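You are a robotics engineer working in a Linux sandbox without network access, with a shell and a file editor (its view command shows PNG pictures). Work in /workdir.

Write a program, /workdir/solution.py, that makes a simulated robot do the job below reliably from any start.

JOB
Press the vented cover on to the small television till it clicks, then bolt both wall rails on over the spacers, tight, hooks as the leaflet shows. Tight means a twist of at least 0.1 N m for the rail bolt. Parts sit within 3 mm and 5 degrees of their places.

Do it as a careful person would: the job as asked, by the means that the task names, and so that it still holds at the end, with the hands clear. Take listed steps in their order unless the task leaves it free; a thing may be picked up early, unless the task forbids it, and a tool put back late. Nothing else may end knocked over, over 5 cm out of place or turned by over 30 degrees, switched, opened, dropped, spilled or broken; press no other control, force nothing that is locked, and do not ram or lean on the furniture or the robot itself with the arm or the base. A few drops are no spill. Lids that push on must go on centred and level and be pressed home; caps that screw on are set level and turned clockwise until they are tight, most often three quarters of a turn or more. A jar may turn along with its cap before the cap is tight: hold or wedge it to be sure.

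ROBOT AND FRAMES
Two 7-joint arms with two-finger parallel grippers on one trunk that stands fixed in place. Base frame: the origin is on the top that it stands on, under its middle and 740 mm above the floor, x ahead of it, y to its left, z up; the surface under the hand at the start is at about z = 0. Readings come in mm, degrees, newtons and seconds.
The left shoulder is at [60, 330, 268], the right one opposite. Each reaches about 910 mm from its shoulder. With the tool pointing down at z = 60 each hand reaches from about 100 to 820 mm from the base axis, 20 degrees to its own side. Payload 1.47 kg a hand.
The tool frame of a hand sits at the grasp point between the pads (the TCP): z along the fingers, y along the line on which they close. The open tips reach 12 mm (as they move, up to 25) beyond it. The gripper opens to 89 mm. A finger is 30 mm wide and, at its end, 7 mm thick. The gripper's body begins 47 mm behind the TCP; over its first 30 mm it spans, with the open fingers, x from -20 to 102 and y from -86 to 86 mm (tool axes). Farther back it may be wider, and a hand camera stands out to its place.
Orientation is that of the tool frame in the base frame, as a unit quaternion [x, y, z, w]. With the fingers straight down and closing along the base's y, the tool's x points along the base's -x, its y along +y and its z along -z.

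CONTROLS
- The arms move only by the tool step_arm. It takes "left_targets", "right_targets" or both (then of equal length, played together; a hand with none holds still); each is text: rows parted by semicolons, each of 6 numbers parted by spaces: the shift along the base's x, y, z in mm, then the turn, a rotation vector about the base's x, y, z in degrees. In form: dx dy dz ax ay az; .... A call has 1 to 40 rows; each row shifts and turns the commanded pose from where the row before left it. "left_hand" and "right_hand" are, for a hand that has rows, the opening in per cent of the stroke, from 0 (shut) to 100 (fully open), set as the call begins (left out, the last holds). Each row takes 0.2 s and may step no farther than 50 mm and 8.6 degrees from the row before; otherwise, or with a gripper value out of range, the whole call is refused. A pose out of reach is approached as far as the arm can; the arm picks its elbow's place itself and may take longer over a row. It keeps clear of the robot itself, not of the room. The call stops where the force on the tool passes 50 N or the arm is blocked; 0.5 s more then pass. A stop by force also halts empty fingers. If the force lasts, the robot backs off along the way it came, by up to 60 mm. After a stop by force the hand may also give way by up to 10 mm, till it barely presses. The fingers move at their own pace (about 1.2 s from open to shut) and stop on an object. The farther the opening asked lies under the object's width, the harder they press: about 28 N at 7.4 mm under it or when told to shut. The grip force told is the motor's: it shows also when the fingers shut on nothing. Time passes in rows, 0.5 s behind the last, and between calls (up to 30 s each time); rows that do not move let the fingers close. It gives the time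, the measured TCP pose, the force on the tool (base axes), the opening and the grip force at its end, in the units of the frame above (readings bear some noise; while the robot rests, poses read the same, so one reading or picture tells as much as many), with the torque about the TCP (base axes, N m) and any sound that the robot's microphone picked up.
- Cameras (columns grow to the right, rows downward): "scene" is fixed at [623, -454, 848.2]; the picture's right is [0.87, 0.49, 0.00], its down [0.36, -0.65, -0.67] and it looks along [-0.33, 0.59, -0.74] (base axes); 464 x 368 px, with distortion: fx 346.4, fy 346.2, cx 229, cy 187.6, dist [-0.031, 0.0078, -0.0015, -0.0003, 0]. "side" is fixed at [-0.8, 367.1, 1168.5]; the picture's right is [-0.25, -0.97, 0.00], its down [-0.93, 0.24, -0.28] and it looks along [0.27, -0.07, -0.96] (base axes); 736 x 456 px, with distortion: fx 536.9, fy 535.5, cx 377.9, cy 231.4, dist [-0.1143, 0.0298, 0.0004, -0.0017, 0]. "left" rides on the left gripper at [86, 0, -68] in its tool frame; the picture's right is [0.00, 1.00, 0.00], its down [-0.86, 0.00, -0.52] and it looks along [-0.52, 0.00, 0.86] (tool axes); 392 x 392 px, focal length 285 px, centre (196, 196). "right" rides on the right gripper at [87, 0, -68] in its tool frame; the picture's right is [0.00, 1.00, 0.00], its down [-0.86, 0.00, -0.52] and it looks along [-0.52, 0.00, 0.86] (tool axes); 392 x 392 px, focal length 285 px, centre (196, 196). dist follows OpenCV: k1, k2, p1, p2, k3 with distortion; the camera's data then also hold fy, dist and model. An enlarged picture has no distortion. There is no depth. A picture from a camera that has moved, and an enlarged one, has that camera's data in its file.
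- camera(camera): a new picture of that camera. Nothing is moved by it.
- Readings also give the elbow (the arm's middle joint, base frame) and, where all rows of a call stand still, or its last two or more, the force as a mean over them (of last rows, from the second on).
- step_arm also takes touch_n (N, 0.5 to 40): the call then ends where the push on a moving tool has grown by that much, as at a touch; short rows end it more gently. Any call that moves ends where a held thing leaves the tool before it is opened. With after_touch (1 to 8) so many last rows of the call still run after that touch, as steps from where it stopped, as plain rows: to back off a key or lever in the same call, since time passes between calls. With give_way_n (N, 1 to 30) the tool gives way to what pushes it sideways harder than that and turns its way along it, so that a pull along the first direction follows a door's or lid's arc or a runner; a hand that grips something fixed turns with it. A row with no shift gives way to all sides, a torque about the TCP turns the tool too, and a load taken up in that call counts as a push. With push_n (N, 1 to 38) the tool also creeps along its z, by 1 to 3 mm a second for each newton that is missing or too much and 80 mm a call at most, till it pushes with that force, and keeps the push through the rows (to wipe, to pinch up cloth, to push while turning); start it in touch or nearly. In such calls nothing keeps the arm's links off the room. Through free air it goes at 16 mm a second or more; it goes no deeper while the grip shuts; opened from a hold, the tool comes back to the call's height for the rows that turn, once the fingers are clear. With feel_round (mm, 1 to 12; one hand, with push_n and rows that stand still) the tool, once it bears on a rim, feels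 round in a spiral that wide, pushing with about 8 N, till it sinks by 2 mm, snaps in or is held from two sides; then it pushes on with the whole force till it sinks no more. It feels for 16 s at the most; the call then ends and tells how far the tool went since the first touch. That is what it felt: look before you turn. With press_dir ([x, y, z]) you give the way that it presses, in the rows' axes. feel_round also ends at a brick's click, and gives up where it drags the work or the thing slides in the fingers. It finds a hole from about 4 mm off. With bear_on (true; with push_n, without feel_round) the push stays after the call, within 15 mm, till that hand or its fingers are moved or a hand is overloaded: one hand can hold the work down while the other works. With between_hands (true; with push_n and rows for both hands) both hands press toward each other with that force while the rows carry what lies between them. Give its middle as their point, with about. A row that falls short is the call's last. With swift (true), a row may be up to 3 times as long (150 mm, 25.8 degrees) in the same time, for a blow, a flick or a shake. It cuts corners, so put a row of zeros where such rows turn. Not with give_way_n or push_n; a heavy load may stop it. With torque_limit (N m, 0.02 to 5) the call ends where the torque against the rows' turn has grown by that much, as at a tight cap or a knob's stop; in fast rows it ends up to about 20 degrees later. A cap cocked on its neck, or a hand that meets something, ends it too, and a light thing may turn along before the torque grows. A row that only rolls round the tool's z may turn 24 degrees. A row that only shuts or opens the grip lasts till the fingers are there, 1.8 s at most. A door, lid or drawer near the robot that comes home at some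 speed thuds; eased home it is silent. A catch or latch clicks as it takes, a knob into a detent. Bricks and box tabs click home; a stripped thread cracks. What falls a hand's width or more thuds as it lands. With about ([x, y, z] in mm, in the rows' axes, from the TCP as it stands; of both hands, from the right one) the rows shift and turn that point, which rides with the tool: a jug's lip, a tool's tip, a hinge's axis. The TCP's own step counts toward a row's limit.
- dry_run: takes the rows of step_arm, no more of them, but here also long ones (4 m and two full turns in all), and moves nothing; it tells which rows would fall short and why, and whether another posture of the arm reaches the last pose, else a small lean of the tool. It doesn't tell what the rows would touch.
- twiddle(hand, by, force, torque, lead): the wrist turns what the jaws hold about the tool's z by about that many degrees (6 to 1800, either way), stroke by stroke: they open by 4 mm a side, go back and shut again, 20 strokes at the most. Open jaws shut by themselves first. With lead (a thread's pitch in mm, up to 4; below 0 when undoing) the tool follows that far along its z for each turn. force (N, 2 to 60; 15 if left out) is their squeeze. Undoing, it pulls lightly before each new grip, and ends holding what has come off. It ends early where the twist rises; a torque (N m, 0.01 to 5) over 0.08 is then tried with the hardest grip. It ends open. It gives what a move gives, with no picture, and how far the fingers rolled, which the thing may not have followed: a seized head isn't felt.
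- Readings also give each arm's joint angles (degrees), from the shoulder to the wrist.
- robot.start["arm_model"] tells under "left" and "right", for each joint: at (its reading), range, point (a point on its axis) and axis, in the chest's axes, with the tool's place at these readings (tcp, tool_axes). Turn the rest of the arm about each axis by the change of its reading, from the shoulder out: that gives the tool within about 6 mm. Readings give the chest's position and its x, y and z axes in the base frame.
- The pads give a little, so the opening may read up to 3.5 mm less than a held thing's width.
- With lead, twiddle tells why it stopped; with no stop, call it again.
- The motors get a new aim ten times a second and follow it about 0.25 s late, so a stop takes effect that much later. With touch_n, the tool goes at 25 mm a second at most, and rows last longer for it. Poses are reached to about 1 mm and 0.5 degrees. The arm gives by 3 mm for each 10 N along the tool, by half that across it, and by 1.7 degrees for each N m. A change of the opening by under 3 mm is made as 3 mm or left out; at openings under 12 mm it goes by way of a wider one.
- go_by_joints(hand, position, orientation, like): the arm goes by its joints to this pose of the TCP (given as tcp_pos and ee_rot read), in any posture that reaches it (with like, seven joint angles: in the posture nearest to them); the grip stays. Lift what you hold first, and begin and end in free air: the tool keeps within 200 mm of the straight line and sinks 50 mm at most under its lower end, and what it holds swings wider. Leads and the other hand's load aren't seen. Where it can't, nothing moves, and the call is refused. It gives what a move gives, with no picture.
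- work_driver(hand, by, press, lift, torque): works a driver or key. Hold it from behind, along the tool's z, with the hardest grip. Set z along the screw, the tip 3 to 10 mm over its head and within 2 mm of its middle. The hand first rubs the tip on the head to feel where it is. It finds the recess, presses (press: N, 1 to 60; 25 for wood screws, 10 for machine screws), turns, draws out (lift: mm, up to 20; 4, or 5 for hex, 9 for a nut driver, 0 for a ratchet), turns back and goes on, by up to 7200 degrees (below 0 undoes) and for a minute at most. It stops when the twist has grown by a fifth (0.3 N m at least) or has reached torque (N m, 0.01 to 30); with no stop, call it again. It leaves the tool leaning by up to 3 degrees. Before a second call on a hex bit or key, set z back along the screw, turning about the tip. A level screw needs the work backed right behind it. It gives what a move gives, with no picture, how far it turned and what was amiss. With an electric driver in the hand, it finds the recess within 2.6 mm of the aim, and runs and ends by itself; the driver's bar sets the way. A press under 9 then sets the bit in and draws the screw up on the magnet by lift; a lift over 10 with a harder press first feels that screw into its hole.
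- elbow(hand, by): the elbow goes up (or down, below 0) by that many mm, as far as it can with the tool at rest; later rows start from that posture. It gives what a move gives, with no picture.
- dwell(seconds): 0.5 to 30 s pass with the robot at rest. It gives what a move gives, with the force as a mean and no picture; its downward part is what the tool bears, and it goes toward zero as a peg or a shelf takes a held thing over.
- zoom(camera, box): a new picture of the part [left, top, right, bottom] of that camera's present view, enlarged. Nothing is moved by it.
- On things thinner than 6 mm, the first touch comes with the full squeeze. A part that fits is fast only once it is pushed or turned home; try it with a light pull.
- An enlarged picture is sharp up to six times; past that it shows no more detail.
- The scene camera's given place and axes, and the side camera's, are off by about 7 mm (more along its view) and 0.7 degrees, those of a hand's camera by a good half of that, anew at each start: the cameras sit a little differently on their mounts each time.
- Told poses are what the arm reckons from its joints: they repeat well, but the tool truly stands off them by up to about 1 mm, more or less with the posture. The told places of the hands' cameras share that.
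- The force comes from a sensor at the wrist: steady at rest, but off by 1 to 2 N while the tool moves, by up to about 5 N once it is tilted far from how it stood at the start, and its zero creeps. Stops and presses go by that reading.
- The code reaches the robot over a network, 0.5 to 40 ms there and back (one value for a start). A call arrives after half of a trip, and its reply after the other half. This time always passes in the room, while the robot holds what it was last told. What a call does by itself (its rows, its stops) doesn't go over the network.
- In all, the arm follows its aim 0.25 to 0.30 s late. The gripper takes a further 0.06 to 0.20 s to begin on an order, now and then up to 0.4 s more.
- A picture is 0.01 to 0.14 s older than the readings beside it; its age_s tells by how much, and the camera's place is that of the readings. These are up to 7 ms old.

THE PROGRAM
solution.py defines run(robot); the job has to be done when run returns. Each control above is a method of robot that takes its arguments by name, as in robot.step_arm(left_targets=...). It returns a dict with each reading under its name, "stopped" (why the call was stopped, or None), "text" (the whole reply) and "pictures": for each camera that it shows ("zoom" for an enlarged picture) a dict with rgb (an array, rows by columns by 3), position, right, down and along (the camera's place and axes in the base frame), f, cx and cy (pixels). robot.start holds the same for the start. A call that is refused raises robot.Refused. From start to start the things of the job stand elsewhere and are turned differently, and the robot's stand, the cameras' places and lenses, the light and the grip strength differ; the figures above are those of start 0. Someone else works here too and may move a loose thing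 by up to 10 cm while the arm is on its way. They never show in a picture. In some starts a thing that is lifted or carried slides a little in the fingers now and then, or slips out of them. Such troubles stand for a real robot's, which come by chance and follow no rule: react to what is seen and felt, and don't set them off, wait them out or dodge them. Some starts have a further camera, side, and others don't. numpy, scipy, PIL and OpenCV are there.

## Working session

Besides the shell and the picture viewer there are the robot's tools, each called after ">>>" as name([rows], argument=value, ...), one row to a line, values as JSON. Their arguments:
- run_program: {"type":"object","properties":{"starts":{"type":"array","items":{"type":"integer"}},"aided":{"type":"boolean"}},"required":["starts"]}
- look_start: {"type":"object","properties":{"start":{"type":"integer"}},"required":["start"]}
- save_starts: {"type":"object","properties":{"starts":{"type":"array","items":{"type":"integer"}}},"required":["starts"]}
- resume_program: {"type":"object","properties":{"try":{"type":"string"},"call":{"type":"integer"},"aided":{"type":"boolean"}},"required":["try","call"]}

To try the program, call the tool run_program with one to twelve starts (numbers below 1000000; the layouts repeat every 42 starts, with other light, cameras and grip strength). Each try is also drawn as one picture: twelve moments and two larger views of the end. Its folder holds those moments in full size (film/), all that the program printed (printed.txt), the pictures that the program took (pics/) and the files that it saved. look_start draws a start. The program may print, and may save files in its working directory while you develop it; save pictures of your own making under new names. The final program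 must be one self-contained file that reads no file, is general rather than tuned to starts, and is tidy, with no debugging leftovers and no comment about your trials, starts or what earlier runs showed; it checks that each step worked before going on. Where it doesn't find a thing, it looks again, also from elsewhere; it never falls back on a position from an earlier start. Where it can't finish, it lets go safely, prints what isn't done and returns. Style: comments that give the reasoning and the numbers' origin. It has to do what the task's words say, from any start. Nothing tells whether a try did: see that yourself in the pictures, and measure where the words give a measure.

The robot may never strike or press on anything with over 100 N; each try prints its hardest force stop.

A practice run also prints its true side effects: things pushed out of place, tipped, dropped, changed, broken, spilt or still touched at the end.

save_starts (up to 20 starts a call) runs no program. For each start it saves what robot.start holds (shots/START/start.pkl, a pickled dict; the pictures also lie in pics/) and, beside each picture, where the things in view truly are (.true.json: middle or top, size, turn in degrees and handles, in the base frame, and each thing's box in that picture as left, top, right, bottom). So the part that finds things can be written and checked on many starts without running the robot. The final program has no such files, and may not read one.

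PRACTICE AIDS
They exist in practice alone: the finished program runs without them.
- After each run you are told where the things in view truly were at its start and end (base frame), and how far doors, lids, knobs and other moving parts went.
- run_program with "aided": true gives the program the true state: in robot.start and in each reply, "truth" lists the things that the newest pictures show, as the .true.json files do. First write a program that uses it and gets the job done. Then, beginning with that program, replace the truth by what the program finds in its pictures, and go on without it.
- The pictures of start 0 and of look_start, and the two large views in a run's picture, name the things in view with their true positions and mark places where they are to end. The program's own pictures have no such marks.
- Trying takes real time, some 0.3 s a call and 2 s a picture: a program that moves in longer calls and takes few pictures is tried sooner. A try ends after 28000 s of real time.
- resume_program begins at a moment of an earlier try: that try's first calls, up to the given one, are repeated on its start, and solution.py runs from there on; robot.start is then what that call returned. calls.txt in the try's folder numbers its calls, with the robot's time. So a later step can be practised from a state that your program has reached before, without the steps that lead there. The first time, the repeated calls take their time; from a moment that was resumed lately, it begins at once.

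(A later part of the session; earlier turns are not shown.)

```bash
cd /workdir && cat src/p4_bench.py
```

```text
# ----------------------------------------------------------------------- finding loose things

def hulls(shot, thing):
    """The outline of each solid of a thing as this camera sees it: (own corners, pixels)."""
    for solid in thing.solids():
        pixels = shot.project(thing.pose(solid)).astype(np.float32)
        order = cv2.convexHull(pixels, clockwise=True, returnPoints=False)[:, 0]
        yield solid[order], pixels[order]


def stencil(shot, thing):
    mask = np.zeros(shot.rgb.shape[:2], np.uint8)
    for _, pixels in hulls(shot, thing):
        cv2.fillConvexPoly(mask, np.round(np.clip(pixels, -2000, 3000) * 8).astype(np.int32), 1, shift=3)
    return mask > 0


def silhouette(shot, thing, spacing):
    """The outline of a thing against the bench, as a light patch."""
    parts = list(hulls(shot, thing))
    edges = []
    for corners, own in parts:
        for start, end in zip(corners, np.roll(corners, -1, 0)):
            inset = (end - start) / (2 * (count := int(norm(end - start) / spacing) + 1))
            for edge in line(start + inset, end - inset * 0.99, 1, count):
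                pixel = shot.project(thing.pose(edge[:3])).tolist()
                if all(other is own or cv2.pointPolygonTest(other, pixel, False) < 0 for _, other in parts):
                    edges.append(edge)
    return np.array(edges)


def rail_slots(polarity, z):
    return np.concatenate([oblong(x, half, 3.5, z, polarity, half / 4) for x, half in ((-50, 6), (0, 20), (50, 6))])


def cover_holes(polarity):
    return np.concatenate([circle(8.5, boss + 23 * UP, polarity, 24) for boss in BOSSES])


def centroid(mask):
    return np.argwhere(mask).mean(0)[::-1]


def overlap(mask, other):
    return (mask & other).sum() / (mask | other).sum()


def lying(kind, yaw):
    """The pose of a toppled spacer or bolt at the origin, its top end toward `yaw`."""
    tilt, height = {"spacer": (90.0, 8.0), "bolt": (83.5, 3.0)}[kind]   # a bolt rests on head and tip
    return level(0, 0, height, yaw) * nudge([0, 0, 0, 0, tilt, 0])


class BenchView:
    """A picture of the bench, in which parts are told from the wood by their colour.

    Wood has log(red / blue) of about 0.6, in shadow too; black, white and steel parts lie some
    0.4 under that whatever the camera's colour cast. `strange` is 0 on wood and 1 on such parts.
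    """

    def __init__(self, shot, room):
        self.shot, self.room = shot, room
        self.logs = np.log(cv2.GaussianBlur(shot.rgb, (0, 0), 1.0) + 6)
        warmth = self.logs[..., 0] - self.logs[..., 2]
        self.ground = shot.on_plane(np.moveaxis(np.indices(warmth.shape)[::-1], 0, -1), 0)
        bench = room.on_bench(self.ground)
        usual = np.clip(np.percentile(warmth[bench], 85), 0.4, 0.9) if bench.any() else 0.6
        wood = (bench & (abs(warmth - usual) < 0.25)).astype(np.float32)
        # The varnish pales where a lamp is mirrored in it, so compare with the wood close by.
        window = (len(warmth) // 5,) * 2
        nearby = (cv2.blur(warmth * wood, window) + 0.02 * (usual - 0.05)) / (cv2.blur(wood, window) + 0.02)
        self.strange = np.clip((nearby - warmth) / 0.38, 0, 1).astype(np.float32)
        yellow = 2 * self.logs[..., 1] - self.logs[..., 0] - self.logs[..., 2]
        self.yellow = (yellow - np.median(yellow[wood > 0] if wood.any() else 0)) * (self.strange < 0.5)

    def is_gone(self, thing):
        """True where bare wood shows in the place of a thing."""
        if thing.kind not in ("cover", "spacer", "rail", "bolt", "other") or not self.shot.shows(thing.middle(), 12):
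            return False
        mask = stencil(self.shot, thing)
        return mask.any() and self.strange[mask].mean() < 0.25

    def refine(self, thing, reach):
        """Fit a thing's outline, leaving it on the bench; gives the pose and how well it agrees."""
        shot = self.shot.showing(100 + 60 * self.strange)
        frame = level(*thing.middle()[:2])
        own = frame.inverse() * thing.pose
        outline = silhouette(shot, thing, 1.5 if thing.small else 5)
        if thing.kind == "rail":    # wood shows through the slots
            outline = np.r_[outline, rail_slots(-1, 1.5)]
        turn = 12 if thing.toppled else 0 if thing.small else 5
        pose, agreement = fit(shot, moved(outline, own), frame, [reach, reach, 0, 0, 0, turn], 1.2 if thing.small else 3)
        return pose * own, agreement

    def rectangles(self, image, length, width, least, turns):
        """Places where a rectangle is higher in `image` than a band round it, the best first."""
        cell = 3.0
        middle = self.shot.on_plane([len(image) / 2] * 2, 12)
        half = cell * int(min(520, 0.9 * norm(middle - self.shot.camera.p)) / cell)
        view, places = self.shot.plan(level(*middle), half, cell, image.astype(np.float32))
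        known = np.isfinite(view)
        steps = np.arange(-42, 43) * cell
        best, best_yaw = np.zeros(view.shape), np.zeros(view.shape)
        for yaw in np.arange(0, turns, 3):
            c, s = np.cos(np.radians(yaw)), np.sin(np.radians(yaw))
            out = np.maximum(abs(steps[:, None] * c + steps * s) - length / 2, abs(steps * c - steps[:, None] * s) - width / 2)
            score = (mean_over(np.where(known, view, 0), out < -2)
                     - mean_over(np.where(known, view, 0.5 * least), (out > 3) & (out < 12)))
            best_yaw[score > best], best = yaw, np.maximum(best, score)
        best *= self.room.on_bench(places) & (prism_gaps(places, self.room.furniture()) > 0)
        while best.max() > least:
            at = np.unravel_index(best.argmax(), best.shape)
            yield level(*places[at][:2], 0, best_yaw[at])
            u, v, _ = np.moveaxis(level(*places[at], best_yaw[at]).inverse()(places), -1, 0)
            best[(abs(u) < length) & (abs(v) < width)] = 0

    def lightness(self, pose, place, half):
        """The log brightness over a small level square on a thing; NaN where it is out of sight.

        Wood counts as black, so that the bench beyond a part is not taken for a label or a hook.
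        """
        view, _ = self.shot.plan(pose * Pose(place), half, 1.0, self.logs[..., 1] * (self.strange > 0.35))
        return view + (np.nan if self.shot.is_behind_finger(pose(place)) else 0)

    def covers(self):
        """The cover; of its four possible turns the right one has the white bar code at x = -63."""
        for pose in self.rectangles(self.strange, 165, 165, 0.55, 90):
            turns = [pose * level(0, 0, 0, yaw) for yaw in (0, 90, 180, 270)]
            # A sheen makes a whole patch light, a label only its lightest part.
            labels = np.array([np.percentile(self.lightness(turn, [-56, 0, 23], 15), [60, 96]) @ [-0.4, 1] for turn in turns])
            if np.isfinite(labels).all() and labels.max() > np.sort(labels)[-2] + 0.15:
                pose, agreement = self.refine(Thing("cover", turns[labels.argmax()]), 14)
                if agreement > 0.55:
                    yield Thing("cover", pose)

    def hook(self, pose):
        """1 where a rail's steel hook shows at the end of its x, -1 where it is missing, else 0.

        A glint on the black floor can be as light, but has no sharp edge; a light thing beyond
        the rail's end has one, but is wider.
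        """
        view = self.lightness(pose, [90, 0, 26], 24)
        along, across = view[:, 16:33].mean(1), view[20:29].mean(0)
        top, edge = along[20:29].mean(), (along[13:22] - along[8:17]).max()
        floor = np.fmin(*(self.lightness(pose, [x, 0, 2], 5).mean() for x in (-32, 32)))
        return int(top > floor + 0.5 and edge > 0.4 and top > across[[2, -3]].max() + 0.3) - int(top < floor + 0.25)

    def rails(self):
        for pose in self.rectangles(self.strange, 200, 36, 0.55, 180):
            fits = [self.refine(Thing("rail", pose * level(0, 0, 0, yaw)), 21) for yaw in (0, 180)]
            votes = self.hook(fits[0][0]) - self.hook(fits[1][0])
            pose, agreement = fits[votes < 0]
            if votes and agreement > 0.7:
                yield Thing("rail", pose, votes=abs(votes))

    def bolt_blocks(self):
        """The bolts' wooden block: yellower than the bench, with four dark holes 34 mm apart."""
        def holes(radius):
            return np.array([circle(radius, [x, 0, 18], -1, 16) for x in (-51, -17, 17, 51)])

        for pose in self.rectangles(self.yellow, 136, 32, 0.03, 180):
            pose, _ = fit(self.shot, holes(3).reshape(-1, 7), pose, [10, 9, 0, 0, 0, 4], 1.5)
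            pit, rim = (self.shot.sample(self.shot.project(pose(holes(r)[..., :3])), self.logs[..., 0]) for r in (0.5, 6))
            if (rim.min(1) > pit.mean(1) + 0.25).all():
                yield Thing("bolt block", pose)

    def drivers(self):
        """The electric driver, by the white cross on its blue top, and the block it stands in."""
        blueness = np.minimum(self.logs[..., 2] - self.logs[..., 0], (self.logs[..., 2] - self.logs[..., 1]) / 0.6)
        for least in (0.55, 0.35, 0.2):     # a lamp mirrored in the top pales it
            blue = blueness > least
            marks, _ = ndimage.label(ndimage.binary_fill_holes(blue) & ~blue)
            for mark in np.flatnonzero(np.bincount(marks.ravel())[1:] > 20) + 1:
                points = self.shot.on_plane(np.argwhere(marks == mark)[:, ::-1], DRIVER_TOP)
                middle = points.mean(0)
                arms = (points - middle) @ [1, 1j, 0]
                fourfold = (arms**4).sum() / (abs(arms) ** 4).sum()
                ring = self.shot.project(middle + circle(14, 0, 0)[None, :, :3])
                red = self.logs[..., 0]
                if (4 < abs(arms).max() < 11 and abs(fourfold) > 0.3 and self.room.on_bench(middle)
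                        and self.shot.sample(ring, blue.astype(np.float32)).mean() > 0.9
                        and red[marks == mark].mean() > self.shot.sample(ring, red).mean() + 0.25):
                    # The block's long side faces the one who works here.
                    yaw = wrap(np.degrees(np.angle(fourfold)) / 4, 90) + 90
                    return [Thing("driver", level(*middle[:2], DRIVER_TOP - 220, yaw))]
        return []

    def patches(self, strange):
        """The patches of a mask that lie on the open bench: (mask, middle, area in square mm)."""
        labels, _ = ndimage.label(strange)
        rim = np.r_[labels[0], labels[-1], labels[:, 0], labels[:, -1]]
        for label in np.setdiff1d(np.flatnonzero(np.bincount(labels.ravel()) > 25), np.r_[0, rim]):
            mask = ndimage.binary_fill_holes(labels == label)
            middle = self.shot.on_plane(centroid(mask), 12)
            if self.room.on_bench(middle, 5) and prism_gaps(middle, self.room.furniture()) > 0:
                yield mask, middle, mask.sum() * self.shot.pixel_size(middle) ** 2

    def bore(self, thing):
        """From -1 to 1: how clearly a spacer's dark bore shows where it should; 0 if seen edge-on."""
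        eye = thing.pose.inverse()(self.shot.camera.p) - 7 * UP
        if thing.kind != "spacer" or abs(eye[2]) < 0.3 * norm(eye):
            return 0.0
        rings = thing.pose([circle(radius, 14 * UP * (eye[2] > 0), 0)[:, :3] for radius in (1.5, 5.6)])
        hole, face = self.shot.sample(self.shot.project(rings), self.logs[..., 1]).mean(1)
        return np.clip(np.nan_to_num((face - hole) / 0.1 - 1), -1, 1)

    def identify(self, mask, hidden=None):
        """The spacer or bolt whose silhouette covers a patch best, and how well.

        What is partly `hidden` is taken to stand: too little of it shows to tell otherwise.
        """
        guesses = [Thing(kind, level(0, 0)) for kind in ("spacer", "bolt")]
        if hidden is None:
            hidden = np.False_
            guesses += [Thing("spacer", lying("spacer", yaw)) for yaw in range(0, 180, 10)]
            guesses += [Thing("bolt", lying("bolt", yaw)) for yaw in range(0, 360, 10)]
        aim, scores = centroid(mask), []
        for guess in guesses:
            z = guess.middle()[2]
            guess.pose = guess.pose.shifted(self.shot.on_plane(aim, z) - guess.middle())
            guess.pose = guess.pose.shifted(self.shot.on_plane(aim, z) - self.shot.on_plane(centroid(stencil(self.shot, guess)), z))
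            # Things stand until they are upset, and a spacer's outline is much alike either way.
            scores.append(overlap(stencil(self.shot, guess) & ~hidden, mask)
                          + 0.03 * (not guess.toppled) + 0.05 * self.bore(guess))
        return guesses[np.argmax(scores)], max(scores)

    def huddled(self):
        """Spacers and bolts that touch something large, which is what a 40 mm disc fits into."""
        strange, size = self.strange > 0.5, self.shot.pixel_size(self.ground)
        core = ndimage.distance_transform_edt(strange) * size > 20
        large = core.any() & (ndimage.distance_transform_edt(~core) * size < 20.5)
        for thing in self.room.things:
            if thing.kind in ("rail", "cover"):
                large |= ndimage.binary_dilation(stencil(self.shot, thing), iterations=2)
        beside = ndimage.binary_dilation(large, iterations=3)
        for mask, middle, area in self.patches(ndimage.binary_opening(strange & ~large, iterations=2)):
            if 60 < area < 520 and beside[mask].any() and not self.shot.is_behind_finger(middle):
                thing, _ = self.identify(mask, large)
                thing.pose, agreement = self.refine(thing, 5)
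                # The corner of a box passes one of these two tests at most.
                if agreement > 0.62 and overlap(stencil(self.shot, thing) & ~large, mask) > 0.78:
                    yield thing

    def things(self):
        """All that is recognised here; what else lies clear of the rest is an obstacle."""
        found = [*self.covers(), *self.rails(), *self.bolt_blocks(), *self.drivers()]
        taken = np.zeros(self.strange.shape, bool)
        for thing in found + [t for t in self.room.things if t.kind in ("driver", "tool block")]:
            taken |= stencil(self.shot, thing)
        for mask, middle, area in self.patches(self.strange > 0.5):
            if taken[mask].mean() > 0.2 or area < 60:
                continue
            thing, score = self.identify(mask) if area < 520 else (None, 0)
            if score < 0.72:
                points = self.shot.on_plane(np.argwhere(mask)[:, ::-1], 12)[:, :2]
                (x, y), (length, width), yaw = cv2.minAreaRect(points.astype(np.float32))
                if max(length, width) > 260 or min(length, width) > 60:
                    continue
                thing = Thing("other", level(x, y, 0, yaw), [(0, 0, length / 2, width / 2, 0, 0, 32)])
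            found.append(thing)
        return found + [thing for thing in self.huddled() if not taken[stencil(self.shot, thing)].all()]


def edges_on_set(shot, thing):
    """The outline by which a part shows against the set's dark grey back."""
    eye = thing.pose.inverse()(shot.camera.p)
    if thing.kind == "cover":       # its holes, its label and its rim
        return np.r_[pierced(cover_holes(-1), eye, 2), oblong(-54.5, 16, 28, 23, 1, 2), oblong(0, 80, 85, 23, 0, 6)]
    outline = silhouette(shot, thing, 5 if thing.kind == "rail" else 1.5)
    if thing.kind == "rail":        # black, but at some angles it shines
        outline[:, 6] = 0
        return np.r_[outline, pierced(rail_slots(0, 2), eye, 2), oblong(90, 10, 15, 26, 1, 1.5)]
    if thing.kind == "spacer" and abs(eye[2]) > 0.5 * norm(eye):
        return np.r_[outline, circle(3.2, 14 * UP * (eye[2] > 0), -1, 16)]
    return outline


def refine_on_set(shots, thing, spans, grain, axis=UP):
    """Fit a part to such edges, turning it about its middle; the z of `spans` lies along `axis`."""
    heading = spin(UP, bearing(thing.pose.R[:, 1]) - 90)
    frame = Pose(thing.middle(), Rotation.align_vectors([axis], [UP])[0].as_matrix() @ heading)
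    own = frame.inverse() * thing.pose
    # A round part has no roll to tell, and one that stands no turn at all.
    free = [1, 1, 1, 0, thing.toppled, thing.toppled] if thing.small else 1
    views = [(shot, moved(edges_on_set(shot, thing), own)) for shot in shots]
    pose, agreement = fit_views(views, frame, np.multiply(spans, free), grain)
    return replace(thing, pose=pose * own), agreement


def blanked(shot, things):
    """The picture without these things."""
    rgb = shot.rgb.copy()
    for thing in things:
        rgb[ndimage.binary_dilation(stencil(shot, thing), iterations=2)] = np.nan
    return replace(shot, rgb=rgb)


def find_fallen(shots, kind, place):
    """A part within 120 mm of a place, at any height and slant, or None.

    The first picture is from straight above, where height and slant make little difference, and
    gives the place and turn. The others then give the rest.
    """
    starts = [Thing(kind, Pose(place), on_set=True)]
    if starts[0].small:
        starts.append(Thing(kind, lying(kind, 0).shifted(place), on_set=True))
    grain, tried = 1.6 if starts[0].small else 5.0, []
    for _ in range(3):
        above, matches = blanked(shots[0], tried), []
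        for thing in starts:
            thing, _ = refine_on_set([above], thing, [120, 120, 0, 0, 0, 180], grain)
            tried.append(thing)
            for _ in range(2):
                thing, _ = refine_on_set(shots, thing, [0, 0, 45, 30, 30, 0], grain, above.camera.p - thing.middle())
                thing, _ = refine_on_set(shots, thing, [2 * grain, 2 * grain, 2 * grain, 5, 5, 5], grain)
            matches.append(refine_on_set(shots, thing, [1, 1, 1, 2, 2, 2], grain / 2))
            note("fallen", kind, round(matches[-1][1], 2), matches[-1][0].middle().round(1), round(bearing(matches[-1][0].pose.R[:, 1])), round(matches[-1][0].pose.tilt))
        thing, agreement = max(matches, key=lambda match: match[1])
        if agreement > 0.7:
            return thing
    return None
```

```bash
cd /workdir && cat src/p5_scout.py src/dev.py
```

```text
# -------------------------------------------------------------------------------- looking round

NEEDED = {"cover": 1, "spacer": 4, "rail": 2, "bolt": 4, "driver": 1}
# What shows from above at a boss as the work goes on is always a light ring or spot:
# (height, inner radius, outer radius). Of a spacer under a rail only a patch shows in the slot.
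MARKS = {"boss": (BOSS_TOP, 2.6, 8.25), "spacer": (69.0, 3.2, 8.0), "rail": (69.0, 0, 5.5),
         "bolt": (80.0, 0, 5.5), "tight": (75.0, 0, 5.5)}


class Scout:
    """Finds the set and the parts, and keeps the picture of the room up to date."""

    def __init__(self, robot):
        self.link, self.room = Link(robot), Room()
        self.arms = [Arm(self.link, side, self.room) for side in ("right", "left")]
        self.arms[0].other, self.arms[1].other = self.arms[::-1]
        self.stages = ["boss"] * 4      # how far the work is at each boss
        self.tops = BOSSES.copy()       # where each spacer was seen on the set
        self.lost_at = None             # where a part was last missed
        self.failed = []                # (place, arm, tool pose) of grasps that did not work

    def go(self, arm, q):
        arm.other.park()
        arm.travel(q)

    def view(self, arms, target, distance, turns=range(0, 360, 30), pitches=(20, 0)):
        """Point a camera at a place; `turns` count from the line from the arm's base to it."""
        options = []
        for arm in arms:
            turn, pitch = grid(turns, pitches)
            q, costs = arm.postures(*viewpoints(target, distance, bearing(target - arm.base) + turn, pitch))
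            costs += abs(pitch - pitches[0]) / 20 + abs(q - arm.q).max(1) / 200 + 2 * arm.parked
            options += [(cost, arm, posture) for cost, posture in zip(costs, q) if np.isfinite(cost)]
        for _, arm, q in sorted(options, key=lambda option: option[0])[:3]:
            with suppress(Trouble):
                self.go(arm, q)
                return arm
        raise Trouble("no camera can be brought there")

    def find_tv(self):
        """Find the set by its circuit board and bosses, from high over the bench."""
        arm = self.arms[0]
        for y in (0, -150, 120, -60):
            with suppress(Trouble):
                self.view([arm], np.array([350.0, y, 0]), 640, (150, 180, 210), (31, 20))
            board = find_board(arm.picture([0, 0, PICTURE, PICTURE]))
            if board is not None:
                frame = level(*board[:2], BOSS_TOP)
                scores, places = ring_scores(arm.look(frame.p, 230), frame, 110, *MARKS["boss"][1:])
                # The set lies as in the leaflet's view from above, its foot toward the robot.
                square, score = find_square([scores] * 4, places, range(-30, 31))
                if score > 0.4:
                    self.room.tv = square * level(0, 0, -BOSS_TOP)
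                    arm.other.parked = False
                    return
        raise Trouble("the television was not found")

    def calibrate(self, arm):
        """Look at the bosses from all round: the camera's true mounting makes the views agree."""
        top, shots = self.room.tv([0, 0, BOSS_TOP]), []
        for turn, pitch, distance, aside in [
                (330, 25, 250, 60), (280, 0, 190, 0), (240, 20, 280, -80), (180, -12, 200, 0),
                (180, 10, 260, 80), (130, 25, 200, 0), (90, -5, 260, -70), (30, 15, 200, 0)]:
            target = top + spin(UP, bearing(top - arm.base) + turn) @ [0, aside, 0]
            with suppress(Trouble):
                self.view([arm], target, distance, [turn], (pitch, pitch / 2, 0))
                shots.append(arm.look(top, 190))
        for rough in (True, False):
            sightings = []
            for shot in shots:
                square = self.room.tv * level(0, 0, BOSS_TOP)
                if rough:   # the mount is least sure along the view, which changes the square's size
                    maps = [ring_scores(shot, square.shifted(z * UP), 90, *MARKS["boss"][1:]) for z in range(-18, 19, 6)]
                    square, _ = max((find_square([scores] * 4, places, range(-3, 4)) for scores, places in maps),
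                                    key=lambda result: result[1])
                for i, boss in enumerate(BOSSES):
                    reach = 3.5 if rough else 1.5
                    pose, agreement = fit(shot, BOSS, square * Pose(boss), [reach, reach, 0, 0, 0, 0], 1.0)
                    if agreement > 0.6:
                        sightings.append((shot, i, shot.project(pose.p)))
            if len(sightings) < 14:
                raise Trouble(f"the {arm.side} camera does not see the bosses")
            arm.camera_error, self.room.tv, spread = calibrate(sightings, self.room.tv)
        note("cal", arm.side, len(sightings), round(spread, 2), "err", arm.camera_error.round(3).tolist(), "tv", np.r_[self.room.tv.p, self.room.tv.yaw].round(2).tolist())
        if spread > 1.0:    # the arm's own errors leave up to 0.4 mm
            raise Trouble(f"the {arm.side} camera's views do not agree")

    def mark(self, boss, stage=None):
        """Where the mark at a boss ought to be."""
        return self.room.tv(BOSSES[boss] + MARKS[stage or self.stages[boss]][0] * UP)

    def find_mark(self, arm, boss, stage=None, reach=4.0):
        """Where it is, as this arm's camera sees it from here; None if it is not within reach."""
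        stage = stage or self.stages[boss]
        place = self.mark(boss, stage)
        shot = arm.look(place, 26 + 2 * reach)
        if stage == "rail":
            found = (find_slot(shot, Pose(place, self.room.tv.R)) or (None, None))[1]
        else:
            found = find_ring(shot, place, *MARKS[stage][1:], reach)
        note("mark", boss, stage, None if found is None else (found - place)[:2].round(1))
        return found

    def find_tv_again(self):
        """Measure the set anew after it has been shifted; what is fitted to it has gone along."""
        old = self.room.tv
        for distance, half in ((300, 90), (480, 180)):
            arm = self.view([a for a in self.arms if not a.held], old([0, 0, 70]), distance, pitches=(31, 20))
            shot = arm.panorama()
            maps = [ring_scores(shot, old * level(0, 0, height), half, inner, outer)
                    for height, inner, outer in map(MARKS.get, self.stages)]
            square, score = find_square([scores for scores, _ in maps], maps[0][1], np.arange(-20, 20, 0.5))
            self.room.tv = level(*square.p[:2], 0, square.yaw)
            seen = [(boss, place) for boss in range(4) if (place := self.find_mark(arm, boss)) is not None]
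            note("again", round(score, 2), len(seen), (self.room.tv.p - old.p).round(1), round(self.room.tv.yaw - old.yaw, 1))
            if len(seen) >= 3:
                self.room.tv = match(BOSSES[[boss for boss, _ in seen]], np.array([place for _, place in seen]))
                for thing in self.room.things:
                    if thing.fitted:
                        thing.pose = self.room.tv * old.inverse() * thing.pose
                return
            self.room.tv = old
        raise Trouble("the television was not found again")

    def failures(self, thing):
        return [(arm, tool) for place, arm, tool in self.failed if norm(place - thing.middle()) < 15]

    def loose(self, kind):
        """The things of a kind that are on the bench, those that gave the least trouble first."""
        held = [arm.held for arm in self.arms]
        things = [t for t in self.room.things if t.kind == kind and not t.fitted and t not in held]
        return sorted(things, key=lambda thing: len(self.failures(thing)))

    def scan(self, shot, close_up=False):
        """Bring the list of things up to date with a picture of the bench."""
        view, things = BenchView(shot, self.room), self.room.things
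        fixed = [arm.held for arm in self.arms] + [t for t in things if t.fitted]
        things[:] = [t for t in things if t in fixed or not view.is_gone(t)]
        for new in view.things():
            new.certain = close_up
            near = 16 if new.small else 25
            same = [t for t in things if t not in fixed and t.kind != "tool block"
                    and (t.kind == "driver") == (new.kind == "driver")
                    and norm((t.middle() - new.middle())[:2]) < (near if t.kind == new.kind else 12)]
            if new.kind == "other":
                known = [p for t in things for p in t.prisms()]
                if not known or prism_gaps(new.pose.p, known) > 8:
                    things.append(new)
            elif same:
                old = same[0]
                if old.on_set:
                    continue
                # From afar or aslant a part that stands can seem to lie.
                doubtful = new.toppled and not old.toppled and old.kind != "other"
                votes = new.votes + old.votes * np.sign(old.pose.R[:, 0] @ new.pose.R[:, 0])
                old.votes = abs(votes)
                if votes >= 0 and (close_up or not (doubtful or old.certain and norm((old.middle() - new.middle())[:2]) < 5)):
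                    old.kind, old.pose, old.shape, old.certain = new.kind, new.pose, new.shape, close_up
            else:
                if new.kind in ("driver", "cover", "bolt block"):      # there is but one
                    gone = (new.kind, "tool block") if new.kind == "driver" else (new.kind,)
                    things[:] = [t for t in things if t.kind not in gone or t in fixed]
                things.append(new)
                if new.kind == "driver":
                    things.append(Thing("tool block", new.pose * level(0, 0, -6)))
        return view

    def has_all(self, *kinds):
        return all(sum(thing.kind == kind for thing in self.room.things) >= NEEDED[kind] for kind in kinds)

    def survey(self, kinds, near=None, looks=14):
        """Look over the bench, each time at what is least seen, till no part of these kinds is missing."""
        tv = self.room.tv
        cells = tv(np.column_stack(grid(range(-360, 360, 24), range(-600, 601, 24), [0.0])))
        standing = self.room.furniture() + self.arms[0].column() + self.arms[1].column()
        cells = cells[self.room.on_bench(cells) & (prism_gaps(cells + UP, standing) > 0)]
        weights = np.ones(len(cells)) if near is None else 0.03 + np.exp(-norm((cells - near)[:, :2]) / 90)
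        lookouts = []
        for arm in self.arms:
            x, y, turn, height, pitch = grid(range(160, 560, 120), range(-420, 421, 140),
                                             (90, 180, 270), (400, 540), (31, 12))
            targets = np.c_[x, tv.p[1] + y, 0 * x]
            p, R = viewpoints(targets, height, bearing(targets - arm.base) + turn, pitch)
            q, costs = arm.postures(p, R, [0])
            for i in np.flatnonzero(costs < 3):
                u, v, depth = arm.camera(Pose(p[i], R[i])).inverse()(cells).T
                u, v = abs(u / depth), v / depth    # the view spans 0.69; the fingers hide its lower corners
                lookouts.append((arm, q[i], costs[i], (u < 0.6) & (abs(v) < 0.6) & ((v < 0.15) | (u < 0.3))))
        for _ in range(looks):
            if self.has_all(*kinds):
                return
            gains = [weights[seen].sum() / (1 + 0.1 * cost + 0.5 * arm.parked + abs(q - arm.q).max() / 1000)
                     for arm, q, cost, seen in lookouts]
            arm, q, _, seen = lookouts.pop(int(np.argmax(gains)))
            with suppress(Trouble):
                self.go(arm, q)
                view = self.scan(arm.panorama())
                bare = view.shot.sample(view.shot.project(cells[None]), view.strange)[0] < 0.5
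                weights[seen] *= np.where(bare[seen], 0.15, 0.5)
                note("survey", arm.side, arm.pose.p.round(), {k: len(self.loose(k)) for k in (*NEEDED, "bolt block", "other")})

    def search_set(self, kind, near):
        """Look for a part on the set and its mat, where its colour does not tell it."""
        place = self.room.tv(np.clip(self.room.tv.inverse()(near), [-110, -200, 35], [110, 200, 35]))
        arm = self.view(self.arms, place, 400, pitches=(31, 25))
        shots = [arm.panorama()]
        for side in (-1, 1):
            with suppress(Trouble):
                shots.append(self.view([arm], place, 330, side * np.arange(60, 180, 30), (0, 10)).panorama())
        known = [thing for thing in self.room.things if thing.kind == kind]
        if len(shots) > 1 and (thing := find_fallen([blanked(shot, known) for shot in shots], kind, place)):
            self.room.things.append(thing)

    def find_lost(self, kind):
        """Look for a missing part, first where it was last had and then everywhere."""
        near = self.room.tv.p if self.lost_at is None else self.lost_at
        self.survey([kind], near, looks=1)
        for place in (near, self.room.tv([0, 120, 0]), self.room.tv([0, -120, 0])):
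            if not self.has_all(kind) and kind != "driver" and norm((place - self.room.tv.p)[:2]) < 380:
                with suppress(Trouble):
                    self.search_set(kind, place)
            self.survey([kind], near, looks=5)




# ===== development only: record every call for offline replay
import pickle, time, traceback
class Rec:
    def __init__(s, robot):
        s._r = robot; s.start = robot.start; s.Refused = robot.Refused; s.log = []
    def __getattr__(s, name):
        def call(**kw):
            try:
                r = getattr(s._r, name)(**kw)
            except s._r.Refused as e:
                s.log.append((name, kw, str(e))); raise
            keep = dict(r); keep['pictures'] = {k: dict(p, rgb=cv2.imencode('.png', p['rgb'])[1]) for k, p in r.get('pictures', {}).items()}
            s.log.append((name, kw, keep))
            return r
        return call
_run = run
def run(robot):
    global REC
    REC = rec = Rec(robot); t0 = time.process_time()
    try:
        _run(rec)
    except Exception:
        print(traceback.format_exc()[-1500:])
    finally:
        pickle.dump((robot.start, rec.log), open('rec.pkl', 'wb'))
        print('calls', len(rec.log), 'cpu', round(time.process_time() - t0))
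LOG = []
def note(*a):
    if 'REC' not in globals(): return LOG.append(a)
    open('notes.txt', 'a').write(' '.join(str(x) for x in (len(REC.log), *a)).replace('\n', ' ') + '\n')
    if str(a[0]).startswith('TROUBLE'): print(len(REC.log), *a)
NAMES = {'spacer': 'rail spacer', 'bolt': 'rail bolt', 'rail': 'short wall rail', 'cover': 'vented cover', 'driver': 'electric cross screwdriver'}
def peek(arm):
    """aided runs only: log the true pose of the held thing against the believed one"""
    if 'truth' not in REC.start: return
    if arm is None or arm.held is None:
        T = REC._r.camera(camera='scene')['truth']; T = T['things'] if isinstance(T, dict) else T
        note('truth', [(t['name'][-8:], t['centre'], t.get('yaw'), t.get('tilt')) for t in T]); return
    T = REC._r.camera(camera=arm.side)['truth']; T = T['things'] if isinstance(T, dict) else T
    k = arm.held.kind; pose = arm.pose * arm.grip
    if k == 'driver': note('bolts', [[round(v) for v in t['centre']] for t in T if t['name'] == NAMES['bolt']])
    mid = pose([0, 0, {'spacer': 7, 'bolt': 13, 'rail': 13, 'cover': 19.5, 'driver': 153}[k]])
    c = [t for t in T if t['name'] == NAMES[k]]
    if not c: note('peek', k, 'unseen'); return
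    t = min(c, key=lambda t: norm(t['centre'] - mid))
    note('peek', k, 'off(tool)', ((t['centre'] - mid) @ arm.pose.R).round(1), 'tilt', t.get('tilt'), round(pose.tilt, 1), 'yaw', round(wrap(t['yaw'] - pose.yaw, 90)) if k in ('rail', 'cover', 'driver') else '')
```

```bash
cd /workdir && cat src/p6_handle.py
```

```text
# -------------------------------------------------------------------------------- taking things

# How far back along the fingers the hand first looks at a part, and where it measures it again.
HOVER = {"cover": 150.0, "spacer": 90.0, "rail": 140.0, "bolt": 80.0, "driver": 110.0}
NEAR = {"cover": 40.0, "spacer": 30.0, "rail": 40.0, "bolt": 30.0, "driver": 80.0}
# How far over its place a part arrives: clear of all that can be on the set by then.
OVER_SEAT = {"cover": 55.0, "spacer": 50.0, "rail": 60.0, "bolt": 55.0, "driver": 30.0}


@dataclass
class Grasp:
    arm: Arm
    thing: Thing
    tool: Pose          # in the thing's frame
    width: float
    opening: float
    q: np.ndarray = None


def grips(thing):
    """The ways to take a thing: (tool pose in its frame, width held, opening, cost).

    The fingers close level, but may lean about that line where the hand has no room upright.
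    """
    pitches = [0] if thing.kind == "driver" else [0, 10, -10, 20, -20, 30, -30, 40, -40]
    # Turns of the hand, places in x and in y, width, opening, the height of the fingers' lowest
    # corner (as low as lets them stay clear of the cover or the rail at the part's seat) and cost.
    ways = {
        "cover": [((0, 180), [0], [0], 36, 54, 25.0, 0), ((90, 270), [5], [0], 70, 84, 25.0, 1)],
        "spacer": [(range(0, 360, 15), [0], [0], 16, 28, 6.0, 0)],
        # A rail that lies right beside something can still be taken by its other wall.
        "rail": [((0, 180), [0, -25, 25, -50], [0], 34, 42, 2.0, 0), ((0, 180), [0], [-16, 16], 2, 16, 5.0, 5)],
        "bolt": [(range(0, 360, 15), [0], [0], 11, 24, 18.5, 0)],
        # The red end of the direction bar, at +y, would hide the bit from the camera.
        "driver": [((0, 90, 180), [0], [0], 42, 64, 157.0, 0)],
    }[thing.kind]
    for yaws, xs, ys, width, opening, low, cost in ways:
        for yaw, x, y, pitch in product(yaws, xs, ys, pitches):
            R = down(yaw, pitch)
            # A leaning pad is a V that points down, so hold a small part close to its corner.
            inset = max(4, 15 - abs(pitch) / 2) if thing.small else 15
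            on_pad = [-np.sign(pitch) * (15 - inset), 0, finger_reach(width)]
            height = low + inset * abs(np.sin(np.radians(pitch)))
            awkward = abs(x) / 25 + abs(pitch) / 8 + (pitch < 0) * abs(pitch) / 25
            yield Pose([x, y, height] - R @ on_pad, R), width, opening, cost + awkward


def edge_grips(thing):
    """The ways to take a spacer or bolt from right beside something, with the hand leaning away.

    The part is held near the pads' upper corner, so that little of them sticks out behind it.
    Their lower corner is then 1.5 mm over the bench at least, but too low for the part's seat.
    """
    width, height = {"spacer": (16, 11.5), "bolt": (11, 24.0)}[thing.kind]
    for yaw, pitch in product(range(0, 360, 15), [15, -15, 25, -25, 33, -33, 45]):
        lean = np.radians(abs(pitch))
        inset = min(25, (height - 1.5 - 3 * np.cos(lean)) / np.sin(lean))
        on_pad = [-np.sign(pitch) * (15 - inset), 0, finger_reach(width) - 3]
        R = down(yaw, pitch)
        yield Pose(height * UP - R @ on_pad, R), width, width + 10, abs(pitch) / 25


def righting_grips(thing):
    """The ways to take a toppled spacer or bolt such that a quarter turn of the hand stands it up.

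    The hand lies nearly flat either when it takes the part or when it sets it down. The places
    given for a corner of the pads keep them 1.3 mm over the bench both times.
    """
    width, ways = {"spacer": (16, [(180, 70, 15, (6.7, 0, 29.5)), (0, -20, -15, (6.7, 0, 11.6))]),
                   "bolt": (11, [(180, 60, 15, (4.8, 0, 27.5)), (0, -20, -15, (4.2, 0, 22.0))])}[thing.kind]
    for rank, (yaw, pitch, corner, place) in enumerate(ways):
        R = down(yaw, pitch)
        yield Pose(place - R @ [corner, 0, finger_reach(width)], R), width, width + 14, rank


def lying_grips(thing):
    """The ways to take a toppled spacer or bolt only to lay it where there is room to stand it up."""
    width, thickest = {"spacer": (16, 7), "bolt": (11, 24)}[thing.kind]
    for yaw, pitch in product([0, 180], [0, 15, -15, 30, -30, 45]):
        R = down(yaw, pitch)
        on_pad = [-np.sign(pitch) * 12, 0, finger_reach(width)]
        tool = Pose([thickest, 0, 1.3 + 3 * abs(R[2, 0])] - R @ on_pad, R)
        yield lying(thing.kind, 0).inverse() * tool, width, width + 10, 10 + abs(pitch) / 8


def held_as(kind, grip):
    """A part's pose in the tool frame; a round part's x is turned into the fingers' middle plane."""
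    if kind not in ("spacer", "bolt"):
        return grip
    return grip * level(0, 0, 0, bearing(grip.R[1, :2] @ [[0, -1], [1, 0]]))


def seat_options(kind, seat):
    """The poses that will do for a part. Fingers that hold a bolt have to lie along the rail."""
    turns = {"spacer": range(0, 360, 30), "bolt": (0, 180), "driver": range(0, 360, 30)}.get(kind, (0,))
    return [seat * level(0, 0, 0, yaw) for yaw in turns]


def stack(poses):
    return np.array([pose.p for pose in poses]), np.array([pose.R for pose in poses])


def held_outline(kind, eye):
    """The edges of a part between the fingers that show from `eye`, in the part's frame."""
    toward = bearing(eye)
    near, far = (toward - 60, toward + 60), (toward + 120, toward + 240)
    if kind == "spacer":
        return np.r_[circle(8, 14 * UP, 0, 14, near), circle(8, 14 * UP, 0, 18, far),
                     circle(3.2, 14 * UP, 0, 20), circle(8, 0, 0, 18, near)]
    if kind == "bolt":
        return np.r_[circle(5.5, 22 * UP, 0, 12, near), circle(4.4, 26 * UP, 0, 24),
                     circle(2.95, 1.1 * UP, 0, 20, (toward - 80, toward + 80))]
    if kind == "cover":
        return np.r_[pierced(cover_holes(0), eye, 2), oblong(0, 80, 85, 23, 0, 5)]
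    if kind == "rail":
        return np.r_[pierced(rail_slots(0, 2), eye, 2), oblong(90, 10, 15, 26, 1)]
    # The lower edge of the driver's blue body; the bit itself mirrors whatever is round it.
    return moved(line([21, -13, 116.7], [21, 13, 116.7], 1, 16), level(0, 0, 0, 90 * round(toward / 90)))


class Handler(Scout):
    """Takes parts from the bench, carries them and puts them down."""

    def plan_grasp(self, thing, options, seats=()):
        """The best of these ways to take a thing, by an arm that can also bring it to all `seats`."""
        p, R = stack([thing.pose * option[0] for option in options])
        openings = np.array([option[2] for option in options])
        best = (np.inf, None)
        for arm in self.arms:
            if norm(thing.pose.p - arm.base) > 850:
                continue
            costs = np.array([option[3] for option in options]) + 0.7 * arm.parked
            for tried, tool in self.failures(thing):
                # Shun the spot where the fingers were, and more so the same hand within 25 degrees.
                alike = (norm(p - tool.p) < 20) & (abs(R[:, :, 1] @ tool.R[:, 1]) > 0.9)
                costs += alike * (1 + 2 * (tried is arm) * ((R * tool.R).sum((1, 2)) > 2.8))
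            hovers = np.zeros((len(options), 7))
            for opening in np.unique(openings):
                some = openings == opening
                hovers[some], cost = self.plan_approach(arm, thing, p[some], R[some], opening)
                costs[some] += cost
            onward = {}
            for i in np.argsort(costs):
                if costs[i] >= best[0]:
                    break
                tool, width, opening, _ = options[i]
                grip = held_as(thing.kind, tool.inverse())
                key = tuple(np.r_[grip.p, grip.R[0]].round(1))
                if key not in onward:
                    onward[key] = max((self.plan_seat(arm, thing, grip, width, seat)[2] for seat in seats), default=0)
                if costs[i] + onward[key] < best[0]:
                    best = (costs[i] + onward[key], Grasp(arm, thing, tool, width, opening, hovers[i]))
        return best[1]

    def plan_approach(self, arm, thing, p, R, opening):
        """For each tool pose at a thing: the posture to start from, and the cost of the way in."""
        around = dict(opening=opening, ignore=[thing], snug=True)
        q, costs = arm.postures(p, R, **around)
        for back in np.array([0.3, 0.6, 1.0]) * HOVER[thing.kind]:
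            live = np.flatnonzero(np.isfinite(costs))
            if len(live):
                q[live], reached = arm.chain.solve(p[live] - back * R[live, :, 2], R[live], q[live])
                costs[live[~reached | (arm.gaps(q[live], with_other=False, **around) < 6)]] = np.inf
        return q, costs + arm.chain.strain(q) / 2

    def plan_seat(self, arm, thing, grip, width, seat):
        """The best of a part's allowed poses in a seat: (that pose, the posture over it, cost)."""
        options = seat_options(thing.kind, seat)
        extra = np.zeros(len(options))
        if thing.kind == "driver":      # at full stretch the bit may lean a little toward the arm
            axis = np.cross(UP, arm.base - seat.p * [1, 1, 0])
            leans = [0, 1.5, 3]
            extra = np.repeat(leans, len(options))
            options = [Pose(o.p, spin(axis / norm(axis), lean) @ o.R) for lean in leans for o in options]
        p, R = stack([option * grip.inverse() for option in options])
        # A grasp is chosen to leave room at the seat, but once made is not given up for a millimetre.
        clearance, least_gap = (4, 0) if arm.held else (0, 6)
        q, costs = arm.postures(p + clearance * UP, R, least_gap=least_gap, opening=width, ignore=[thing], snug=True)
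        q, reached = arm.chain.solve(p + OVER_SEAT[thing.kind] * UP, R, q)
        costs = np.where(reached, costs + extra + arm.chain.strain(q) / 2 + abs(q - arm.q)[:, 6] / 400, np.inf)
        return options[costs.argmin()], q[costs.argmin()], costs.min()

    def measure(self, arm, thing):
        """Measure a thing on the bench from close by; False if it is not where it was."""
        if thing.kind == "driver":
            found = BenchView(arm.look(thing.pose([0, 0, 220]), 90), self.room).drivers()
            pose, agreement = (found[0].pose, 1) if found else (None, 0)
        elif thing.on_set:
            shot = arm.look(thing.middle(), 60 if thing.small else 260)
            found, agreement = refine_on_set([shot], thing, [3, 3, 0, 0, 0, 2], 0.8 if thing.small else 1.5)
            pose = found.pose
        else:
            view = BenchView(arm.look(thing.middle(), 60 if thing.small else 260), self.room)
            pose, agreement = view.refine(thing, 4 if thing.small else 6)
            if thing.kind == "cover":       # from close by its ends may be out of view, but not its holes
                pose, _ = fit(view.shot, cover_holes(-1), pose, [6, 6, 0, 0, 0, 0], 1.3)
            note("bore", round(view.bore(replace(thing, pose=pose)), 2), round(agreement, 2))
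            if view.bore(replace(thing, pose=pose)) < -0.5:      # it does not stand or lie as it seemed to
                agreement = 0
        note("measure", thing.kind, round(agreement, 2), None if pose is None else (pose.p - thing.pose.p).round(1))
        if agreement < 0.5 or norm(pose.p - thing.pose.p) > 6:
            return False
        thing.pose = pose
        return True

    def take(self, grasp):
        """Go to a thing, make sure of its place on the way down, grip it and lift it."""
        arm, thing, planned = grasp.arm, grasp.thing, grasp.thing.pose
        self.failed.append((thing.middle(), arm, planned * grasp.tool))
        self.go(arm, grasp.q)
        hover, self.lost_at = arm.aim, planned.p
        if thing.kind != "driver":
            self.scan(arm.picture([0, 0, PICTURE, PICTURE]))
        moved_by = norm(thing.pose(25 * np.eye(3)) - planned(25 * np.eye(3))).max()
        if thing not in self.room.things or moved_by > 8 or not self.measure(arm, thing):
            seen = thing.pose
            if thing.small:
                self.scan(arm.look(thing.middle(), 80), close_up=True)
            if thing in self.room.things and thing.pose is seen is planned:
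                self.room.things.remove(thing)
            raise Trouble(f"the {thing.kind} is not where it was")
        tool, near = thing.pose * grasp.tool, level(0, 0, -NEAR[thing.kind])
        if np.isinf(self.plan_approach(arm, thing, *stack([tool]), grasp.opening)[1][0]) or not arm.can_move(tool):
            raise Trouble(f"the hand has no room at the {thing.kind}")
        try:
            arm.move(tool * near, opening=grasp.opening)
            if not self.measure(arm, thing):
                raise Trouble(f"the {thing.kind} has been moved")
            tool = thing.pose * grasp.tool
            arm.settle(tool * near)
            self.close_on(arm, thing, Pose(tool.p + arm.aim.p - (tool * near).p, tool.R), grasp.width, grasp.opening)
        except Trouble:
            arm.move(arm.aim * level(0, 0, -NEAR[thing.kind]))
            arm.move(hover)
            if thing.kind != "driver":
                self.scan(arm.picture([0, 0, PICTURE, PICTURE]))
            raise
        self.failed.pop()
        arm.home, self.lost_at = thing.pose, None
        note("grip", thing.kind, arm.side, arm.opening, (tool.p - arm.pose.p).round(1), round(180 - tool.tilt))
        arm.grip = held_as(thing.kind, Pose(arm.pose.p, tool.R).inverse() * thing.pose)
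        arm.grip.p[1] = grasp.tool.inverse().p[1]       # the fingers have centred it
        if thing.kind not in ("cover", "rail") and not thing.toppled:
            self.measure_grip(arm, lifted=False)
        arm.move(arm.aim * level(0, 0, -HOVER[thing.kind]))
        self.measure_grip(arm)

    def close_on(self, arm, thing, tool, width, opening):
        """Feel the way to a tool pose and grip the thing that should be there."""
        arm.move(tool, touch_n=7)
        if norm(arm.pose.p - tool.p) > 3:
            raise Trouble(f"the fingers were held up on the way to the {thing.kind}")
        arm.set_opening(0)
        if not max(width - 4, SHUT) < arm.opening < width + 2:      # the pads give by up to 3.5 mm
            arm.set_opening(opening)
            raise Trouble(f"the {thing.kind} is not between the fingers")
        arm.held, arm.width, thing.fitted = thing, arm.opening, False

    def fetch(self, kind, seats):
        """Have a part of this kind in a hand that can bring it to all `seats`; gives that arm."""
        for arm in self.arms:
            if arm.held:
                return arm
        if not self.loose(kind) or self.lost_at is not None and not self.has_all(kind):
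            self.find_lost(kind)
        if not self.loose(kind):
            raise Missing(f"no {kind} is to be found")
        small = kind in ("spacer", "bolt")
        for second_look in (False, True):
            for thing in self.loose(kind) if second_look else ():
                with suppress(Trouble):     # from afar a part may seem toppled or hemmed in when it is not
                    arm = self.view(self.arms, thing.middle(), 260, pitches=(10, 25, -8, -20))
                    self.scan(arm.panorama())
                    if small:
                        self.scan(arm.look(thing.middle(), 80), close_up=True)
            for thing in self.loose(kind):
                if not (thing.toppled or small and len(self.failures(thing)) > 1):
                    if grasp := self.plan_grasp(thing, list(grips(thing)), seats):
                        self.take(grasp)
                        return grasp.arm
        for thing in self.loose(kind) if small else ():
            ways = (righting_grips, lying_grips) if thing.toppled else (edge_grips, grips)
            if grasp := self.plan_grasp(thing, [option for way in ways for option in way(thing)]):
                self.take(grasp)
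                self.set_down(grasp.arm)
                raise Trouble(f"a {kind} had first to be moved to a free spot")
        raise Trouble(f"no hand can take a {kind}")

    def check_hold(self, arm):
        """Notice a part that has left the fingers: they have then shut."""
        if arm.held and arm.opening < max(arm.width - 3, SHUT):
            thing, arm.held, self.lost_at = arm.held, None, arm.pose.p
            self.room.things.remove(thing)
            raise Trouble(f"the {thing.kind} slipped out of the fingers")

    def measure_grip(self, arm, lifted=True):
        """Look how a part sits in the fingers.

        Till it is lifted its height is known, and the picture tells how far along the pads it is.
        From then on it can slide down and tip. One picture cannot tell that from a slide along the
        pads, which its weight does not cause.
        """
        self.check_hold(arm)
        kind, load = arm.held.kind, arm.load
        height, width, grain = {"spacer": (5, 44, 0.5), "bolt": (11, 50, 0.5), "driver": (100, 60, 0.7)}.get(kind, (15, 400, 1.3))
        shot = arm.look(load(height * UP), width)
        if kind == "driver":
            shot = shot.showing(150 + 80 * np.log((shot.rgb[..., 2] + 8) / (shot.rgb[..., 0] + 8)).clip(0, 1))
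        # A frame in the middle of the pads with the part's z and the line on which they close.
        across, upward = np.array([0.0, 1, 0]), arm.grip.R[:, 2]
        pad = Pose([0, 0, 18], np.c_[np.cross(across, upward), across, upward])
        outline = moved(held_outline(kind, load.inverse()(shot.camera.p)), pad.inverse() * arm.grip)
        spans = [0, 0.5, 10, 0, 8, 0] if lifted else [2.5, 0.5, 0, 0, 0, 0]
        if kind == "driver":            # one edge tells one thing
            spans = [0, 0, 14, 0, 0, 0] if lifted else [3, 0, 0, 0, 0, 0]
        pose, agreement = fit(shot, outline, shot.tool * pad, spans, grain)
        if lifted:      # a glint can pass for an edge: a far-off fit has to be clearly the better one
            close_by = fit(shot, outline, shot.tool * pad, np.minimum(spans, grain), grain)
            pose, agreement = close_by if close_by[1] > agreement - 0.1 else (pose, agreement)
        change = (shot.tool * pad).inverse() * pose
        note("in hand", kind, int(lifted), change.p.round(1), round(turn_between(np.eye(3), change.R)[1], 1), round(agreement, 2))
        # Less than three grains is no slide, but the error of this measurement.
        slid = norm(change(outline[:, :3]) - outline[:, :3]).mean() > 3 * grain
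        if agreement > 0.5 and (slid or not lifted):
            arm.grip = pad * change * pad.inverse() * arm.grip
        peek(arm)

    def bring(self, arm, seat):
        """Carry what an arm holds to over its seat; gives the pose that it is to have there."""
        seat, q, cost = self.plan_seat(arm, arm.held, arm.grip, arm.width, seat)
        if np.isinf(cost):
            self.set_down(arm)
            raise Trouble("the part sat in the fingers so that it could not be brought to its place")
        self.go(arm, q)
        self.measure_grip(arm)
        return seat

    def hold_at(self, arm, seat, height, within=0.4):
        arm.settle((seat * arm.grip.inverse()).shifted(height * UP), within)
        self.check_hold(arm)

    def lower(self, arm, seat, stride, force):
        """Lower the held part till it touches; gives how far over its seat it still is."""
        arm.rise(seat.p[2] - arm.load.p[2] - 1.5, stride=stride, touch_n=force)
        self.check_hold(arm)
        return arm.load.p[2] - seat.p[2]

    def let_go(self, arm, pose, opening, height):
        """Leave the held thing at `pose` and draw the hand straight up; gives where the hand was."""
        tool = arm.pose
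        arm.held.pose, arm.held = pose, None
        arm.set_opening(opening)
        arm.rise(height, stride=20)
        arm.aim = arm.pose
        return tool

    def resting_places(self, arm):
        """Poses in which the held thing could be left, the best first.

        That is where it was taken from, but for a small part a free spot: upright if the grip
        allows it, else lying such that it can then be stood up.
        """
        thing = arm.held
        if not thing.small:
            yield arm.home
            return
        spots = arm.home.p * [1, 1, 0] + np.column_stack(grid(*[range(-400, 401, 50)] * 2, [0]))
        room = np.minimum(prism_gaps(spots, self.room.prisms([thing])),
                          prism_gaps(spots, arm.column() + arm.other.column()) - 55)
        usable = self.room.on_bench(spots, 80) & (spots[:, 0] > 100) & (room > 45)
        spots = spots[usable][np.argsort((norm(spots - arm.home.p) - 2 * room.clip(0, 120))[usable])]
        yield from (level(*spot) for spot in spots[:16])
        for spot in spots[:6] if thing.toppled else ():
            for yaw in range(0, 360, 45):
                place = level(*spot) * lying(thing.kind, yaw)
                if self.plan_grasp(replace(thing, pose=place), list(righting_grips(thing))):
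                    yield place

    def set_down(self, arm):
        """Put the held thing on the bench, or the driver into its block."""
        thing, opening = arm.held, arm.width + 12
        spins = range(0, 360, 30) if thing.small else [0]
        for rest in self.resting_places(arm):
            places = [rest * level(0, 0, 0, yaw) for yaw in spins if rest.tilt < 20 or yaw % 180 == 0]
            q, costs = self.plan_approach(arm, thing, *stack([place * arm.grip.inverse() for place in places]), opening)
            if np.isfinite(costs.min()):
                break
        else:
            raise Trouble(f"the {thing.kind} cannot be set down")
        place = places[costs.argmin()]
        self.go(arm, q[costs.argmin()])
        self.measure_grip(arm)
        if thing.kind == "driver":
            rest = self.sheathe(arm, place)
        else:
            self.hold_at(arm, place, 15, within=2)
            self.lower(arm, place, 1, 2.5)
        thing.certain, thing.on_set = False, thing.on_set and not thing.small
        self.let_go(arm, rest, opening, NEAR[thing.kind] + 20)

    def sheathe(self, arm, home):
        """Put the driver's bit into the hole in its block, which is 4.8 mm in radius and 64 deep."""
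        mouth = home([0, 0, 64])
        for reach in (5, 50):
            hole = find_ring(arm.look(mouth, 30 + 2 * reach), mouth, 4.8, 0, reach)
            note("hole", None if hole is None else (hole - mouth).round(1))
            if hole is not None:
                break
        else:
            raise Trouble("the hole in the driver's block was not found")
        home = home.shifted(hole - mouth)
        self.hold_at(arm, home, 70, within=0.6)
        if self.lower(arm, home, 4, 5) > 6:     # the tip or the bit's shoulder is on the rim
            arm.press(5, feel_round=4)
            self.lower(arm, home, 4, 8)
        note("home", arm.load.p[2] - home.p[2])
        if arm.load.p[2] - home.p[2] > 6:
            raise Trouble("the driver does not go into its block")
        return home
```

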